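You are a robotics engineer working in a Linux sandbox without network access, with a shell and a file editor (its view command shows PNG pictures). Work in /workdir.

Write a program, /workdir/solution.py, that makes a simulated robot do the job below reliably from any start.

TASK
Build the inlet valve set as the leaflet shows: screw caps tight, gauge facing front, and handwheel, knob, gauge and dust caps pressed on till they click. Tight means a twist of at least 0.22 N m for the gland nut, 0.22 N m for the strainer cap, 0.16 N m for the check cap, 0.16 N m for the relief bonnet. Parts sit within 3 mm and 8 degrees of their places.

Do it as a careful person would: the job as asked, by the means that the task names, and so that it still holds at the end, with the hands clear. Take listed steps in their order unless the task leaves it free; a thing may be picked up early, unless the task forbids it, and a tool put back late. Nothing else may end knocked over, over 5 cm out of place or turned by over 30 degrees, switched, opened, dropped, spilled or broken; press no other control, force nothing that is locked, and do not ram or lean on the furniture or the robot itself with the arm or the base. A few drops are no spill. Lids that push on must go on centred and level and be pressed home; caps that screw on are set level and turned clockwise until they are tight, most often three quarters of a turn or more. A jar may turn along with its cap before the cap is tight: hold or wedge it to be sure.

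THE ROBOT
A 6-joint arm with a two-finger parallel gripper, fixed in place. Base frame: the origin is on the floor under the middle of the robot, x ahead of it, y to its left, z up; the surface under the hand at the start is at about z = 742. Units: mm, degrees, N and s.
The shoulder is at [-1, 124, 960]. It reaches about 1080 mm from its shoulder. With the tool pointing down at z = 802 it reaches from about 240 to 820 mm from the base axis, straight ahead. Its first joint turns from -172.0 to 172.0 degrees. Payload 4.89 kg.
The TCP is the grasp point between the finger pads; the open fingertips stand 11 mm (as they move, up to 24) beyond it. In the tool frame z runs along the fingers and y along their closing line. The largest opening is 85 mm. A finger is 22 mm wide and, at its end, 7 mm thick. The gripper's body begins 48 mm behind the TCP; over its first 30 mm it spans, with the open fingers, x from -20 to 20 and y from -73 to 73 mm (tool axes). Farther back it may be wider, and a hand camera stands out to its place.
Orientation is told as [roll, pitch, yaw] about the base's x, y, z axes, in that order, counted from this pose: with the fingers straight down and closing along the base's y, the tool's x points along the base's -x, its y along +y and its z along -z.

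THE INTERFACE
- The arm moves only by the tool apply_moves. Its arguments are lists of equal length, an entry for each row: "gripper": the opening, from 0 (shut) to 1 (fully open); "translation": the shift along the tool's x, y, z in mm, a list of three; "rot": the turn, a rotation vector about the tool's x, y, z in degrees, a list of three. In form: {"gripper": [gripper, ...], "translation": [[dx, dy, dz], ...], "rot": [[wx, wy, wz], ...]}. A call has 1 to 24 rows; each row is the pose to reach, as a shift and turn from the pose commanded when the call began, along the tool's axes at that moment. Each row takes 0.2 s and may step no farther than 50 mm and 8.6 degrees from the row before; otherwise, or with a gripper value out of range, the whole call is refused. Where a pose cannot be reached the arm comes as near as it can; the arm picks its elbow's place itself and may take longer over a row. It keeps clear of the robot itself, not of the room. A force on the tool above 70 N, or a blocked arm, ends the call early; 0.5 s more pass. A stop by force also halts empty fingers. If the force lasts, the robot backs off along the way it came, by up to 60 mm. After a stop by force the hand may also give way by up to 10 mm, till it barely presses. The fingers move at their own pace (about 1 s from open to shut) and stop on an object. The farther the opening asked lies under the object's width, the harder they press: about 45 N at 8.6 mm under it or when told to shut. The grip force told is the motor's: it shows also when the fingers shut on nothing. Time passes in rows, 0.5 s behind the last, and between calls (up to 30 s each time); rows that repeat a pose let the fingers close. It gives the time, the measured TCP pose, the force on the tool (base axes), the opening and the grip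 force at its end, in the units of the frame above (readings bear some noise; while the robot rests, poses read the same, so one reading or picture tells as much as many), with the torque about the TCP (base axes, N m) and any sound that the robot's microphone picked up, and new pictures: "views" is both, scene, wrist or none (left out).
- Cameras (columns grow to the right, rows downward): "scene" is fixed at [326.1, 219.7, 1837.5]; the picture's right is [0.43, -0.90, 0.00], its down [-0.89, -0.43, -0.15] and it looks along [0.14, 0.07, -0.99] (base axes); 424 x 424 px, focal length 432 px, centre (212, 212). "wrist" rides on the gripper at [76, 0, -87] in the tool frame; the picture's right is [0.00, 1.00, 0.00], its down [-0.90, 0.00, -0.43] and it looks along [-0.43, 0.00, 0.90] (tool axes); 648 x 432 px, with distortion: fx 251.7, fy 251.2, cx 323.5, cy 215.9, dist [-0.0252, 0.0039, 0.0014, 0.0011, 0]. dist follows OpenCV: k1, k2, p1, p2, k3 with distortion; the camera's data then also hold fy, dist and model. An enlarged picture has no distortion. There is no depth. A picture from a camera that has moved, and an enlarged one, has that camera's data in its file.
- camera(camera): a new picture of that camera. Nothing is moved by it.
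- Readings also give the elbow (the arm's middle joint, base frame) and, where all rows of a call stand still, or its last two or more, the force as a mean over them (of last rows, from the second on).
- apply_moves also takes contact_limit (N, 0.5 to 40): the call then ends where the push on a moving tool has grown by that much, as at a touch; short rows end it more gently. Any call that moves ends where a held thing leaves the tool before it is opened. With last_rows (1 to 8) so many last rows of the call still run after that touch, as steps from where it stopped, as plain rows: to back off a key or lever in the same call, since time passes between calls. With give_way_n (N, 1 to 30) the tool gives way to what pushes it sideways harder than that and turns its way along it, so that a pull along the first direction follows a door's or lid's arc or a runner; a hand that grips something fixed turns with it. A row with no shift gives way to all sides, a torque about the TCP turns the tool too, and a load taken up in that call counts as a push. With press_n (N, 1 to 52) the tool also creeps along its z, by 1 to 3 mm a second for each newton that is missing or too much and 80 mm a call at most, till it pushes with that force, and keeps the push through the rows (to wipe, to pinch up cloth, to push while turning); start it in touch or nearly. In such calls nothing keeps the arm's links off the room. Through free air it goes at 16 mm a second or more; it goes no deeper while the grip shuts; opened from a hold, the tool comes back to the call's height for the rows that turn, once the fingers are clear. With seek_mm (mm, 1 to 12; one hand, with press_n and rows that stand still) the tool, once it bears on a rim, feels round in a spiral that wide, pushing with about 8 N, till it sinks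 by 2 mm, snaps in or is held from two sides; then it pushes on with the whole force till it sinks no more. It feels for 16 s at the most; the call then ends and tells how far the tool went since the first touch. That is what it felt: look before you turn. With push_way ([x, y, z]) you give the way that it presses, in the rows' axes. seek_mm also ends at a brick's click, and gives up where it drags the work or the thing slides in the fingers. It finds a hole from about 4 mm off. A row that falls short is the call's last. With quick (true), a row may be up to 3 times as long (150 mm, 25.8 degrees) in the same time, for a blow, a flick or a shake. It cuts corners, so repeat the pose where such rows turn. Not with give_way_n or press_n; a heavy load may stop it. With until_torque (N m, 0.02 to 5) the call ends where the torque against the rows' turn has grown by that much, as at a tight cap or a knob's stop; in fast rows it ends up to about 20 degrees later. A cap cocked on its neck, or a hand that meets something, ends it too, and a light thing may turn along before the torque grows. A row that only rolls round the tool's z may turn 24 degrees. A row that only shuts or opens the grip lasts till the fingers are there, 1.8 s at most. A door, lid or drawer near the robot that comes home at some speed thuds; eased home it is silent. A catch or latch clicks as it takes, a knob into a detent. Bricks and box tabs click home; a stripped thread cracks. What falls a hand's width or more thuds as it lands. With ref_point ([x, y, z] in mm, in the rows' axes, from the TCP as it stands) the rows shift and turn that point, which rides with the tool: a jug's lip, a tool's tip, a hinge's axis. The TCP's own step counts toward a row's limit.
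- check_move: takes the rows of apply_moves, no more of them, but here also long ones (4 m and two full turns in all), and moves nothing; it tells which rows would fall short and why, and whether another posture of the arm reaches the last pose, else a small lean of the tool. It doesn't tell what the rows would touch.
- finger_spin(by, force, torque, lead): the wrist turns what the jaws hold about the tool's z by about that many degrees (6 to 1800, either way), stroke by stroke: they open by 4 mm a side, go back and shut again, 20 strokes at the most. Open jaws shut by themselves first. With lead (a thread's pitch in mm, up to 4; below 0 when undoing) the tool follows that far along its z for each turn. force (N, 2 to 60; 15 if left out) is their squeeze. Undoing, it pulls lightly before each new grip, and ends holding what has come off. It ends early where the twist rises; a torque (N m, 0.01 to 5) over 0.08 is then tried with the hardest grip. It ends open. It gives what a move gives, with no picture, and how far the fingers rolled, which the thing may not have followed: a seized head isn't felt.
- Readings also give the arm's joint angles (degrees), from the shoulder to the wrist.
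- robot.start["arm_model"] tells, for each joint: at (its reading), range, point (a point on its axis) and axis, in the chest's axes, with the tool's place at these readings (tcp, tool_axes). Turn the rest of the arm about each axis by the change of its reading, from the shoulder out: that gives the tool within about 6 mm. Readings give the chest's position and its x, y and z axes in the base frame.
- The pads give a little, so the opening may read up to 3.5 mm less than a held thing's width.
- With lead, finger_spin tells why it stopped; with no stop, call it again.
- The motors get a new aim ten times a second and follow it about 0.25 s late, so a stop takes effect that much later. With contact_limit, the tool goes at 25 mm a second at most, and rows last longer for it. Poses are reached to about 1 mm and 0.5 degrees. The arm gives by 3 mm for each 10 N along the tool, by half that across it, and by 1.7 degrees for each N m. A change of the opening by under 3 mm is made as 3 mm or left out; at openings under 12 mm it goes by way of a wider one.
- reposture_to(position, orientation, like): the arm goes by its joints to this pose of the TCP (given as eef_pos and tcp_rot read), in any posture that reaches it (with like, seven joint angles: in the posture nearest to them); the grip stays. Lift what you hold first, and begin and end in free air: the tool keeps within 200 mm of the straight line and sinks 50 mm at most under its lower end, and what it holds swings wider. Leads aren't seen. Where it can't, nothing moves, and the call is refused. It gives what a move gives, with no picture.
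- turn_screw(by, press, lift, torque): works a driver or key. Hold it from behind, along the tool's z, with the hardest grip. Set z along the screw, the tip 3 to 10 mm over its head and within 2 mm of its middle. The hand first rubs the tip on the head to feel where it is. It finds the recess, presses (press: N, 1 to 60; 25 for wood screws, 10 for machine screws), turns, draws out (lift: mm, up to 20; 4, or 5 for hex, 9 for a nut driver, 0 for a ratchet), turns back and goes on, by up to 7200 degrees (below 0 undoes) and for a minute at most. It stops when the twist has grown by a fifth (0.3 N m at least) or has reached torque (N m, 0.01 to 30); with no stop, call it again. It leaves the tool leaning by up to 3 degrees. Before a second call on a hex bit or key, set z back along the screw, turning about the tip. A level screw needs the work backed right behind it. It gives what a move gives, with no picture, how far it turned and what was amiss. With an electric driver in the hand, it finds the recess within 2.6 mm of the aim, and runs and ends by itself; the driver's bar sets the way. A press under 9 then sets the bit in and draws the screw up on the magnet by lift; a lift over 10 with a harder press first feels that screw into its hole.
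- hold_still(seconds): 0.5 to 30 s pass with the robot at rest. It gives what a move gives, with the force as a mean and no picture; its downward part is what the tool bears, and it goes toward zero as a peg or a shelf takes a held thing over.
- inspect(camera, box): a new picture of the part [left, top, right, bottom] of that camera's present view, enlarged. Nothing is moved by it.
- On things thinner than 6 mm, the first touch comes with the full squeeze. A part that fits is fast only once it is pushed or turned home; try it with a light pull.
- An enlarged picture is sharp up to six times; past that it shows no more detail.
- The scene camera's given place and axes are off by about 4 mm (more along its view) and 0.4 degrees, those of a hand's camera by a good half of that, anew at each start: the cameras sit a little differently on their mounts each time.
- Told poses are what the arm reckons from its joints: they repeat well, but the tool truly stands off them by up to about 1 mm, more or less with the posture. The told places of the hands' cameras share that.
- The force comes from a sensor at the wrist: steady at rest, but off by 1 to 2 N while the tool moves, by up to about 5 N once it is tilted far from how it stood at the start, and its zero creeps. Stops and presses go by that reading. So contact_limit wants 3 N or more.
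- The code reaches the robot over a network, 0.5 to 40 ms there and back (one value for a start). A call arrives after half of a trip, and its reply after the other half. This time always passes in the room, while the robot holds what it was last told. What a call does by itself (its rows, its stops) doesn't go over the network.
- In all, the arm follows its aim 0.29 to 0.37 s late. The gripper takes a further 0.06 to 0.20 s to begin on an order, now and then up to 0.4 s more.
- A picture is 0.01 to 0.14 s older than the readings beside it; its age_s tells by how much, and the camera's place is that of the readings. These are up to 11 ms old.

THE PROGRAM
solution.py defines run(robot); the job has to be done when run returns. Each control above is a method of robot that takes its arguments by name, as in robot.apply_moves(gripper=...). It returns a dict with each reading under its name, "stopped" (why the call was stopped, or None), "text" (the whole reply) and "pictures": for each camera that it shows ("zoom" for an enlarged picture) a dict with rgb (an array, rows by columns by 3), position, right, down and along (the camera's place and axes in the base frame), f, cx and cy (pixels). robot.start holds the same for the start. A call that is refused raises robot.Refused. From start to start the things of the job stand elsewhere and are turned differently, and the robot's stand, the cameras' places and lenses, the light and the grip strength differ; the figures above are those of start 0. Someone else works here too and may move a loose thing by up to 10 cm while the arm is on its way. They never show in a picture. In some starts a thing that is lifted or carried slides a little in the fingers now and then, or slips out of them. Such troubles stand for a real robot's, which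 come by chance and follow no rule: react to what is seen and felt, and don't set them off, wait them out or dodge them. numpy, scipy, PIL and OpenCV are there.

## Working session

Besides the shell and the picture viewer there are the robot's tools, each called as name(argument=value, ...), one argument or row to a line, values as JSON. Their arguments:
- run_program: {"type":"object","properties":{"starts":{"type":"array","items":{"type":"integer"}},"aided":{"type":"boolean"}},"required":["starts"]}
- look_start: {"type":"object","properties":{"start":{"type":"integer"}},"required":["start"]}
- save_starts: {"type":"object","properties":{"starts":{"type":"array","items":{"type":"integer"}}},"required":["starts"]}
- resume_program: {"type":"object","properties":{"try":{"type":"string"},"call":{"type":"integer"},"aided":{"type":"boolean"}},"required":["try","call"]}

Start 0 reads:
time: 0.0
eef_pos: [350.9, 292.6, 1111.8]
tcp_rot: [-0.1, 0.0, -0.1]
ft_force: [0.0, 0.0, 0.0]
ft_torque: [0.0, 0.0, 0.0]
finger_gap: 85.2
grasp_force: 0.2
joint angles: [26.2, -13.7, 0.0, 106.5, 92.7, 90.0, 26.3]
elbow: [-33.9, -38.1, 1373.1]
chest position: [0.2, 0.1, 960.1]
chest axes: [[1.0, 0.0, 0.0], [0.0, 1.0, 0.0], [0.0, 0.0, 1.0]]
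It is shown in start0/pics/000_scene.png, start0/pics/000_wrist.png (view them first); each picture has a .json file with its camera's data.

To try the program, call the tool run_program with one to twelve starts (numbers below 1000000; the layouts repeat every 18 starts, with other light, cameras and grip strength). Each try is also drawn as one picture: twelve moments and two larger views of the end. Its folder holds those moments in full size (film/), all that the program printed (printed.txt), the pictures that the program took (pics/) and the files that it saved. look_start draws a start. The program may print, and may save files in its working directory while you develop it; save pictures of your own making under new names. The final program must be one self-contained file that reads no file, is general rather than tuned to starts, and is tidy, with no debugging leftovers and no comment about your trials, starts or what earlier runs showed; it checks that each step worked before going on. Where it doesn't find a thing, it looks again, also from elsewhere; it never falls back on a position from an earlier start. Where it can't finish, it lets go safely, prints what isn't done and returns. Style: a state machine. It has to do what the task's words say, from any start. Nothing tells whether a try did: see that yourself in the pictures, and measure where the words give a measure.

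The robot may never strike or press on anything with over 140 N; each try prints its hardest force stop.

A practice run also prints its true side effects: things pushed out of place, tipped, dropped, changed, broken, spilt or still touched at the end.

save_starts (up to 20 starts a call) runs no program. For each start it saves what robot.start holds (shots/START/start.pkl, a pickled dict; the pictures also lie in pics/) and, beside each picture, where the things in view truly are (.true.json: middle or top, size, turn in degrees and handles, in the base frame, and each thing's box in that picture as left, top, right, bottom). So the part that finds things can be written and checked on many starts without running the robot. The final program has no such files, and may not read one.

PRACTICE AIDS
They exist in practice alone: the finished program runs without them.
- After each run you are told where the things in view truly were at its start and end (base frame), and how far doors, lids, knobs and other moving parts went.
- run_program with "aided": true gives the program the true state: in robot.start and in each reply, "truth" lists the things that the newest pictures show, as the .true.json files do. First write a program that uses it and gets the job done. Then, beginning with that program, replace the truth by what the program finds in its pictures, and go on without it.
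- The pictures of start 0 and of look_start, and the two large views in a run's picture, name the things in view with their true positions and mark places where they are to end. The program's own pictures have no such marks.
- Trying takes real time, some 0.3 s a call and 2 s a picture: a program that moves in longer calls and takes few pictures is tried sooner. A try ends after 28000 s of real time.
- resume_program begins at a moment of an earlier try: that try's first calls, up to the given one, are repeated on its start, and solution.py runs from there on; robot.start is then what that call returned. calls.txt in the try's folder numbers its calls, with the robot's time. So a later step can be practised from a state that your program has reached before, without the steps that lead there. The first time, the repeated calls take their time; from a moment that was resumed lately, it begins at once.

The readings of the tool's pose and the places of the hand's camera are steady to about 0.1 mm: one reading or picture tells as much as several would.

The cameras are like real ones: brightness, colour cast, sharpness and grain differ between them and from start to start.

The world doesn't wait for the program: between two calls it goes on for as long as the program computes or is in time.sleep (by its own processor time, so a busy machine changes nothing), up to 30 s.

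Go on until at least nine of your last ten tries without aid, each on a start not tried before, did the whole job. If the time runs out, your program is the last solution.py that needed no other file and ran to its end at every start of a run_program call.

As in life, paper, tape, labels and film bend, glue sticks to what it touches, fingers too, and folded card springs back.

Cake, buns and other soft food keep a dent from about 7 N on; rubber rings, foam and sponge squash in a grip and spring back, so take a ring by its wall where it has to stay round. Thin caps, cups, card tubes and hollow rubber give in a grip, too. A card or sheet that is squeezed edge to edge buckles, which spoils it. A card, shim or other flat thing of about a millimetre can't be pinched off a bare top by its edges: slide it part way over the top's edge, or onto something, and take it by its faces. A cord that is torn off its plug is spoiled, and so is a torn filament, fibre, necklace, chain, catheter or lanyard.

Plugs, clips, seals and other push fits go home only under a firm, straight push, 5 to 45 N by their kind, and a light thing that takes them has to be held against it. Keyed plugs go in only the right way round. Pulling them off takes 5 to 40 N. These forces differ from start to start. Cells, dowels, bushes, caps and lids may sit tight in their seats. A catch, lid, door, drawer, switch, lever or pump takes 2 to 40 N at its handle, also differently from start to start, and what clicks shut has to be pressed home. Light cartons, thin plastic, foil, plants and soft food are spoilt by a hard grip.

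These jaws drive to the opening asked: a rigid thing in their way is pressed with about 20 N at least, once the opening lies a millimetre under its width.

```bash
cd /workdir; ls -laR . | head -50; cat start0/pics/*.json; nproc; free -g; python3 --version
```

```text
.:
total 16
drwxr-xr-x  4 agent agent 4096 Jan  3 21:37 .
drwxr-xr-x 22 root  root  4096 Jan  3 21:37 ..
drwxr-xr-x  2 agent agent 4096 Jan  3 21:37 pics
drwxr-xr-x  3 agent agent 4096 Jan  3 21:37 start0

./pics:
total 8
drwxr-xr-x 2 agent agent 4096 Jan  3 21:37 .
drwxr-xr-x 4 agent agent 4096 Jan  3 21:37 ..

./start0:
total 12
drwxr-xr-x 3 agent agent 4096 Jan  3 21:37 .
drwxr-xr-x 4 agent agent 4096 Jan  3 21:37 ..
drwxr-xr-x 2 agent agent 4096 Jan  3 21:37 pics

./start0/pics:
total 644
drwxr-xr-x 2 agent agent   4096 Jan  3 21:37 .
drwxr-xr-x 3 agent agent   4096 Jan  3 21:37 ..
-rw-r--r-- 1 agent agent    195 Jan  1  1970 000_scene.json
-rw-r--r-- 1 agent agent 278776 Jan  1  1970 000_scene.png
-rw-r--r-- 1 agent agent    273 Jan  1  1970 000_wrist.json
-rw-r--r-- 1 agent agent 358452 Jan  1  1970 000_wrist.png
{"position": [326.1, 219.7, 1837.5], "right": [0.4302, -0.9027, 0.0], "down": [-0.8922, -0.4252, -0.152], "along": [0.1372, 0.0654, -0.9884], "f": 431.8, "cx": 212.0, "cy": 212.0, "age_s": 0.028}{"position": [275.4, 292.3, 1198.0], "right": [0.0015, 1.0, -0.0011], "down": [0.9028, -0.0009, 0.4299], "along": [0.4299, -0.0016, -0.9028], "f": 251.7, "cx": 323.5, "cy": 215.9, "fy": 251.2, "dist": [-0.0252, 0.0039, 0.0014, 0.0011, 0], "model": "radial", "age_s": 0.035}2
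               total        used        free      shared  buff/cache   available
Mem:               3           0           3           0           0           3
Swap:              0           0           0
Python 3.13.15
```

View /workdir/start0/pics/000_scene.png

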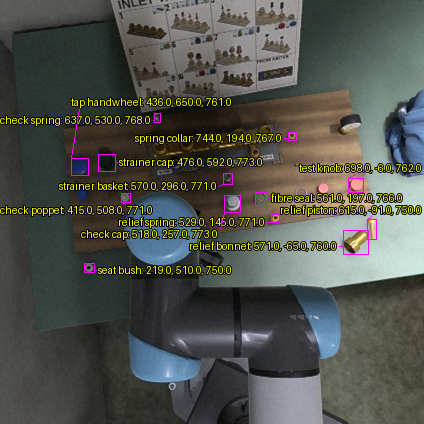

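View /workdir/start0/pics/000_wrist.png

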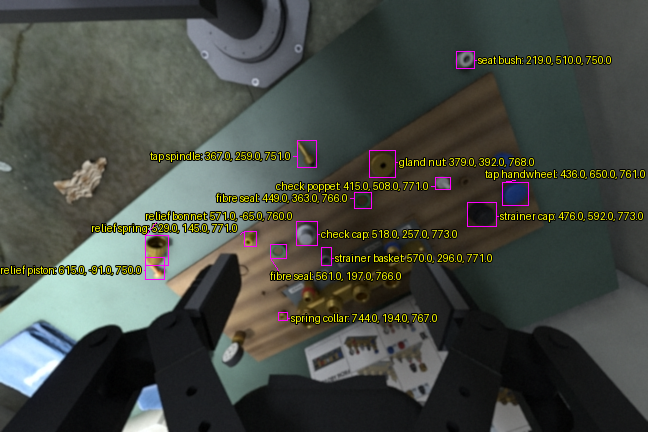

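save_starts(
  starts=[0,1,2,3,4,5,6,7,8,9,10,11,12,13,14,15,16,17],
)

```text
shots/0: start.pkl, pics/000_scene.true.json, pics/000_wrist.true.json
shots/1: start.pkl, pics/000_scene.true.json, pics/000_wrist.true.json
shots/2: start.pkl, pics/000_scene.true.json, pics/000_wrist.true.json
shots/3: start.pkl, pics/000_scene.true.json, pics/000_wrist.true.json
shots/4: start.pkl, pics/000_scene.true.json, pics/000_wrist.true.json
shots/5: start.pkl, pics/000_scene.true.json, pics/000_wrist.true.json
shots/6: start.pkl, pics/000_scene.true.json, pics/000_wrist.true.json
shots/7: start.pkl, pics/000_scene.true.json, pics/000_wrist.true.json
shots/8: start.pkl, pics/000_scene.true.json, pics/000_wrist.true.json
shots/9: start.pkl, pics/000_scene.true.json, pics/000_wrist.true.json
shots/10: start.pkl, pics/000_scene.true.json, pics/000_wrist.true.json
shots/11: start.pkl, pics/000_scene.true.json, pics/000_wrist.true.json
shots/12: start.pkl, pics/000_scene.true.json, pics/000_wrist.true.json
shots/13: start.pkl, pics/000_scene.true.json, pics/000_wrist.true.json
shots/14: start.pkl, pics/000_scene.true.json, pics/000_wrist.true.json
shots/15: start.pkl, pics/000_scene.true.json, pics/000_wrist.true.json
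shots/16: start.pkl, pics/000_scene.true.json, pics/000_wrist.true.json
shots/17: start.pkl, pics/000_scene.true.json, pics/000_wrist.true.json
```

```bash
cd /workdir; ls -R shots/0; cat shots/0/pics/000_scene.true.json; echo; cat shots/0/pics/000_wrist.true.json; python3 -c "
import pickle
d=pickle.load(open('shots/0/start.pkl','rb'))
for k,v in d.items():
    if k=='pictures':
        for c,p in v.items(): print(c,{a:(b.shape if hasattr(b,'shape') else b) for a,b in p.items()})
    else: print(k,v)
"; pip list 2>/dev/null
```

```text
shots/0:
pics
start.pkl

shots/0/pics:
000_scene.json
000_scene.png
000_scene.true.json
000_wrist.json
000_wrist.png
000_wrist.true.json
{"time_s": 0.0, "things": [{"name": "seat bush", "centre": [219.0, 510.0, 750.0], "size": [20.0, 20.0, 16.0], "yaw": 3.0, "tilt": 180, "foot_top_z": [742.0, 758.0], "box": [84, 263, 94, 272]}, {"name": "tap spindle", "centre": [367.0, 259.0, 751.0], "size": [20.0, 20.0, 52.0], "yaw": 106.0, "tilt": 102, "foot_top_z": [731.0, 770.0]}, {"name": "strainer basket", "centre": [570.0, 296.0, 771.0], "size": [21.0, 21.0, 34.0], "yaw": -130.0, "tilt": 0, "foot_top_z": [754.0, 788.0], "box": [223, 173, 232, 184]}, {"name": "fibre seal", "centre": [449.0, 363.0, 766.0], "size": [30.0, 30.0, 5.0], "yaw": -56.0, "tilt": 0, "foot_top_z": [763.0, 768.0]}, {"name": "fibre seal", "centre": [561.0, 197.0, 766.0], "size": [30.0, 30.0, 5.0], "yaw": -56.0, "tilt": 0, "foot_top_z": [763.0, 768.0], "box": [255, 192, 267, 205]}, {"name": "check poppet", "centre": [415.0, 508.0, 771.0], "size": [21.0, 21.0, 34.0], "yaw": -102.0, "tilt": 0, "foot_top_z": [754.0, 788.0], "box": [121, 193, 130, 202]}, {"name": "check spring", "centre": [637.0, 530.0, 768.0], "size": [13.0, 13.0, 28.0], "yaw": -78.0, "tilt": 0, "foot_top_z": [754.0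, 782.0], "box": [154, 113, 160, 122]}, {"name": "relief piston", "centre": [615.0, -91.0, 750.0], "size": [21.0, 21.0, 52.0], "yaw": 83.0, "tilt": 99, "foot_top_z": [734.0, 766.0], "box": [367, 219, 376, 239]}, {"name": "relief spring", "centre": [529.0, 145.0, 771.0], "size": [15.0, 15.0, 33.0], "yaw": -175.0, "tilt": 0, "foot_top_z": [754.0, 787.0], "box": [271, 214, 279, 222]}, {"name": "spring collar", "centre": [744.0, 194.0, 767.0], "size": [19.0, 19.0, 8.0], "yaw": -56.0, "tilt": 0, "foot_top_z": [763.0, 771.0], "box": [288, 132, 296, 140]}, {"name": "gland nut", "centre": [379.0, 392.0, 768.0], "size": [39.0, 39.0, 28.0], "yaw": -17.0, "tilt": 0, "foot_top_z": [754.0, 783.0]}, {"name": "tap handwheel", "centre": [436.0, 650.0, 761.0], "size": [41.0, 41.0, 14.0], "yaw": -56.0, "tilt": 0, "foot_top_z": [754.0, 768.0], "box": [71, 158, 88, 175]}, {"name": "strainer cap", "centre": [476.0, 592.0, 773.0], "size": [39.0, 39.0, 37.0], "yaw": -56.0, "tilt": 0, "foot_top_z": [754.0, 791.0], "box": [98, 154, 115, 171]}, {"name": "check cap", "centre": [518.0, 257.0, 773.0], "size": [39.0, 39.0, 38.0], "yaw": -55.0, "tilt": 0, "foot_top_z": [754.0, 793.0], "box": [224, 195, 240, 212]}, {"name": "relief bonnet", "centre": [571.0, -65.0, 760.0], "size": [39.0, 39.0, 63.0], "yaw": 126.0, "tilt": 98, "foot_top_z": [735.0, 785.0], "box": [343, 230, 368, 254]}, {"name": "test knob", "centre": [698.0, -6.0, 762.0], "size": [33.0, 33.0, 16.0], "yaw": -56.0, "tilt": 0, "foot_top_z": [754.0, 770.0], "box": [348, 178, 363, 192]}]}
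{"time_s": 0.0, "things": [{"name": "seat bush", "centre": [219.0, 510.0, 750.0], "size": [20.0, 20.0, 16.0], "yaw": 3.0, "tilt": 180, "foot_top_z": [742.0, 758.0], "box": [456, 51, 474, 68]}, {"name": "tap spindle", "centre": [367.0, 259.0, 751.0], "size": [20.0, 20.0, 52.0], "yaw": 106.0, "tilt": 102, "foot_top_z": [731.0, 770.0], "box": [297, 140, 316, 167]}, {"name": "strainer basket", "centre": [570.0, 296.0, 771.0], "size": [21.0, 21.0, 34.0], "yaw": -130.0, "tilt": 0, "foot_top_z": [754.0, 788.0], "box": [321, 247, 331, 265]}, {"name": "fibre seal", "centre": [449.0, 363.0, 766.0], "size": [30.0, 30.0, 5.0], "yaw": -56.0, "tilt": 0, "foot_top_z": [763.0, 768.0], "box": [354, 192, 371, 208]}, {"name": "fibre seal", "centre": [561.0, 197.0, 766.0], "size": [30.0, 30.0, 5.0], "yaw": -56.0, "tilt": 0, "foot_top_z": [763.0, 768.0], "box": [270, 244, 286, 258]}, {"name": "check poppet", "centre": [415.0, 508.0, 771.0], "size": [21.0, 21.0, 34.0], "yaw": -102.0, "tilt": 0, "foot_top_z": [754.0, 788.0], "box": [435, 177, 450, 189]}, {"name": "check spring", "centre": [637.0, 530.0, 768.0], "size": [13.0, 13.0, 28.0], "yaw": -78.0, "tilt": 0, "foot_top_z": [754.0, 782.0]}, {"name": "relief piston", "centre": [615.0, -91.0, 750.0], "size": [21.0, 21.0, 52.0], "yaw": 83.0, "tilt": 99, "foot_top_z": [734.0, 766.0], "box": [145, 257, 164, 279]}, {"name": "relief spring", "centre": [529.0, 145.0, 771.0], "size": [15.0, 15.0, 33.0], "yaw": -175.0, "tilt": 0, "foot_top_z": [754.0, 787.0], "box": [244, 231, 256, 246]}, {"name": "spring collar", "centre": [744.0, 194.0, 767.0], "size": [19.0, 19.0, 8.0], "yaw": -56.0, "tilt": 0, "foot_top_z": [763.0, 771.0], "box": [278, 312, 287, 320]}, {"name": "gland nut", "centre": [379.0, 392.0, 768.0], "size": [39.0, 39.0, 28.0], "yaw": -17.0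, "tilt": 0, "foot_top_z": [754.0, 783.0], "box": [369, 150, 395, 177]}, {"name": "tap handwheel", "centre": [436.0, 650.0, 761.0], "size": [41.0, 41.0, 14.0], "yaw": -56.0, "tilt": 0, "foot_top_z": [754.0, 768.0], "box": [502, 182, 528, 205]}, {"name": "strainer cap", "centre": [476.0, 592.0, 773.0], "size": [39.0, 39.0, 37.0], "yaw": -56.0, "tilt": 0, "foot_top_z": [754.0, 791.0], "box": [467, 202, 496, 226]}, {"name": "check cap", "centre": [518.0, 257.0, 773.0], "size": [39.0, 39.0, 38.0], "yaw": -55.0, "tilt": 0, "foot_top_z": [754.0, 793.0], "box": [296, 221, 317, 245]}, {"name": "relief bonnet", "centre": [571.0, -65.0, 760.0], "size": [39.0, 39.0, 63.0], "yaw": 126.0, "tilt": 98, "foot_top_z": [735.0, 785.0], "box": [145, 235, 168, 265]}, {"name": "test knob", "centre": [698.0, -6.0, 762.0], "size": [33.0, 33.0, 16.0], "yaw": -56.0, "tilt": 0, "foot_top_z": [754.0, 770.0]}]}stopped None
text time: 0.0
eef_pos: [350.9, 292.6, 1111.8]
tcp_rot: [-0.1, 0.0, -0.1]
ft_force: [0.0, 0.0, 0.0]
ft_torque: [0.0, 0.0, 0.0]
finger_gap: 85.2
grasp_force: 0.2
joint angles: [26.2, -13.7, 0.0, 106.5, 92.7, 90.0, 26.3]
elbow: [-33.9, -38.1, 1373.1]
chest position: [0.2, 0.1, 960.1]
chest axes: [[1.0, 0.0, 0.0], [0.0, 1.0, 0.0], [0.0, 0.0, 1.0]]
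time 0.0
eef_pos [350.9, 292.6, 1111.8]
tcp_rot [-0.1, 0.0, -0.1]
ft_force [0.0, 0.0, 0.0]
ft_torque [0.0, 0.0, 0.0]
finger_gap 85.2
grasp_force 0.2
joint angles [26.2, -13.7, 0.0, 106.5, 92.7, 90.0, 26.3]
elbow [-33.9, -38.1, 1373.1]
chest position [0.2, 0.1, 960.1]
chest axes [[1.0, 0.0, 0.0], [0.0, 1.0, 0.0], [0.0, 0.0, 1.0]]
scene {'position': (3,), 'right': (3,), 'down': (3,), 'along': (3,), 'f': 431.8, 'cx': 212.0, 'cy': 212.0, 'age_s': 0.028, 'rgb': (424, 424, 3)}
wrist {'position': (3,), 'right': (3,), 'down': (3,), 'along': (3,), 'f': 251.7, 'cx': 323.5, 'cy': 215.9, 'fy': 251.2, 'dist': (5,), 'model': 'radial', 'age_s': 0.035, 'rgb': (432, 648, 3)}
arm_model {'at': [26.21, -13.73, 0.0, 106.5, 92.69, 90.03, 26.27], 'range': [[-170.0, 170.0], [-95.0, 112.0], [0.0, 0.0], [2.0, 164.0], [-66.0, 273.0], [-170.0, 170.0], [-175.0, 175.0]], 'point': [[60.0, 0.0, 0.0], [-1.0, 123.8, 0.0], [-1.0, 123.8, 0.0], [-33.6, -38.3, 412.8], [317.7, 134.7, 393.9], [261.6, 248.6, 393.9], [351.2, 292.7, 293.8]], 'axis': [[0.0, 0.0, 1.0], [-0.4417, 0.8971, 0.0], [0.0, 0.0, 0.0], [-0.4417, 0.8971, 0.0], [0.4417, -0.8971, 0.0], [-0.8971, -0.4417, 0.0012], [-0.0008, -0.001, -1.0]], 'slides': [False, False, False, False, False, False, False], 'tcp': [351.1, 292.5, 151.8], 'tool_axes': [[-1.0, 0.0009, 0.0008], [0.0009, 1.0, -0.001], [-0.0008, -0.001, -1.0]]}
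```

```bash
cd /workdir; python3 -c "
import numpy,scipy,cv2,PIL;print(numpy.__version__,scipy.__version__,cv2.__version__,PIL.__version__)
import pkgutil
print([m.name for m in pkgutil.iter_modules() if 'site-packages' in str(m.module_finder)])
"; which gcc g++ cc clang; 
cat > /tmp/m.py <<'E'
import pickle,numpy as np,cv2
ims=[pickle.load(open(f'shots/{i}/start.pkl','rb'))['scene']['rgb'] for i in range(18)]
for k in range(2):
    m=np.vstack([np.hstack(ims[k*9+r*3:k*9+r*3+3]) for r in range(3)])
    cv2.imwrite(f'/tmp/scenes{k}.png',m[...,::-1])
E
python3 /tmp/m.py
```

```text
2.3.5 1.16.1 4.12.0 12.3.0
['OpenGL', 'PIL', 'absl', 'etils', 'fsspec', 'glfw', 'importlib_resources', 'mujoco', 'numpy', 'scipy', 'typing_extensions', 'zipp']which: no gcc in (/usr/local/sbin:/usr/local/bin:/usr/sbin:/usr/bin:/sbin:/bin)
which: no g++ in (/usr/local/sbin:/usr/local/bin:/usr/sbin:/usr/bin:/sbin:/bin)
which: no cc in (/usr/local/sbin:/usr/local/bin:/usr/sbin:/usr/bin:/sbin:/bin)
which: no clang in (/usr/local/sbin:/usr/local/bin:/usr/sbin:/usr/bin:/sbin:/bin)
Traceback (most recent call last):
  File "/tmp/m.py", line 2, in <module>
    ims=[pickle.load(open(f'shots/{i}/start.pkl','rb'))['scene']['rgb'] for i in range(18)]
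         ~~~~~~~~~~~~~~~~~~~~~~~~~~~~~~~~~~~~~~~~~~~~~~^^^^^^^^^
KeyError: 'scene'
```

View /tmp/scenes0.png

```text
The path /tmp/scenes0.png does not exist. Please provide a valid path.
```

View /tmp/scenes1.png

```text
The path /tmp/scenes1.png does not exist. Please provide a valid path.
```

```bash
cd /workdir; sed -i "s/\['scene'\]/['pictures']['scene']/" /tmp/m.py; python3 /tmp/m.py
```

```text
(no output)
```

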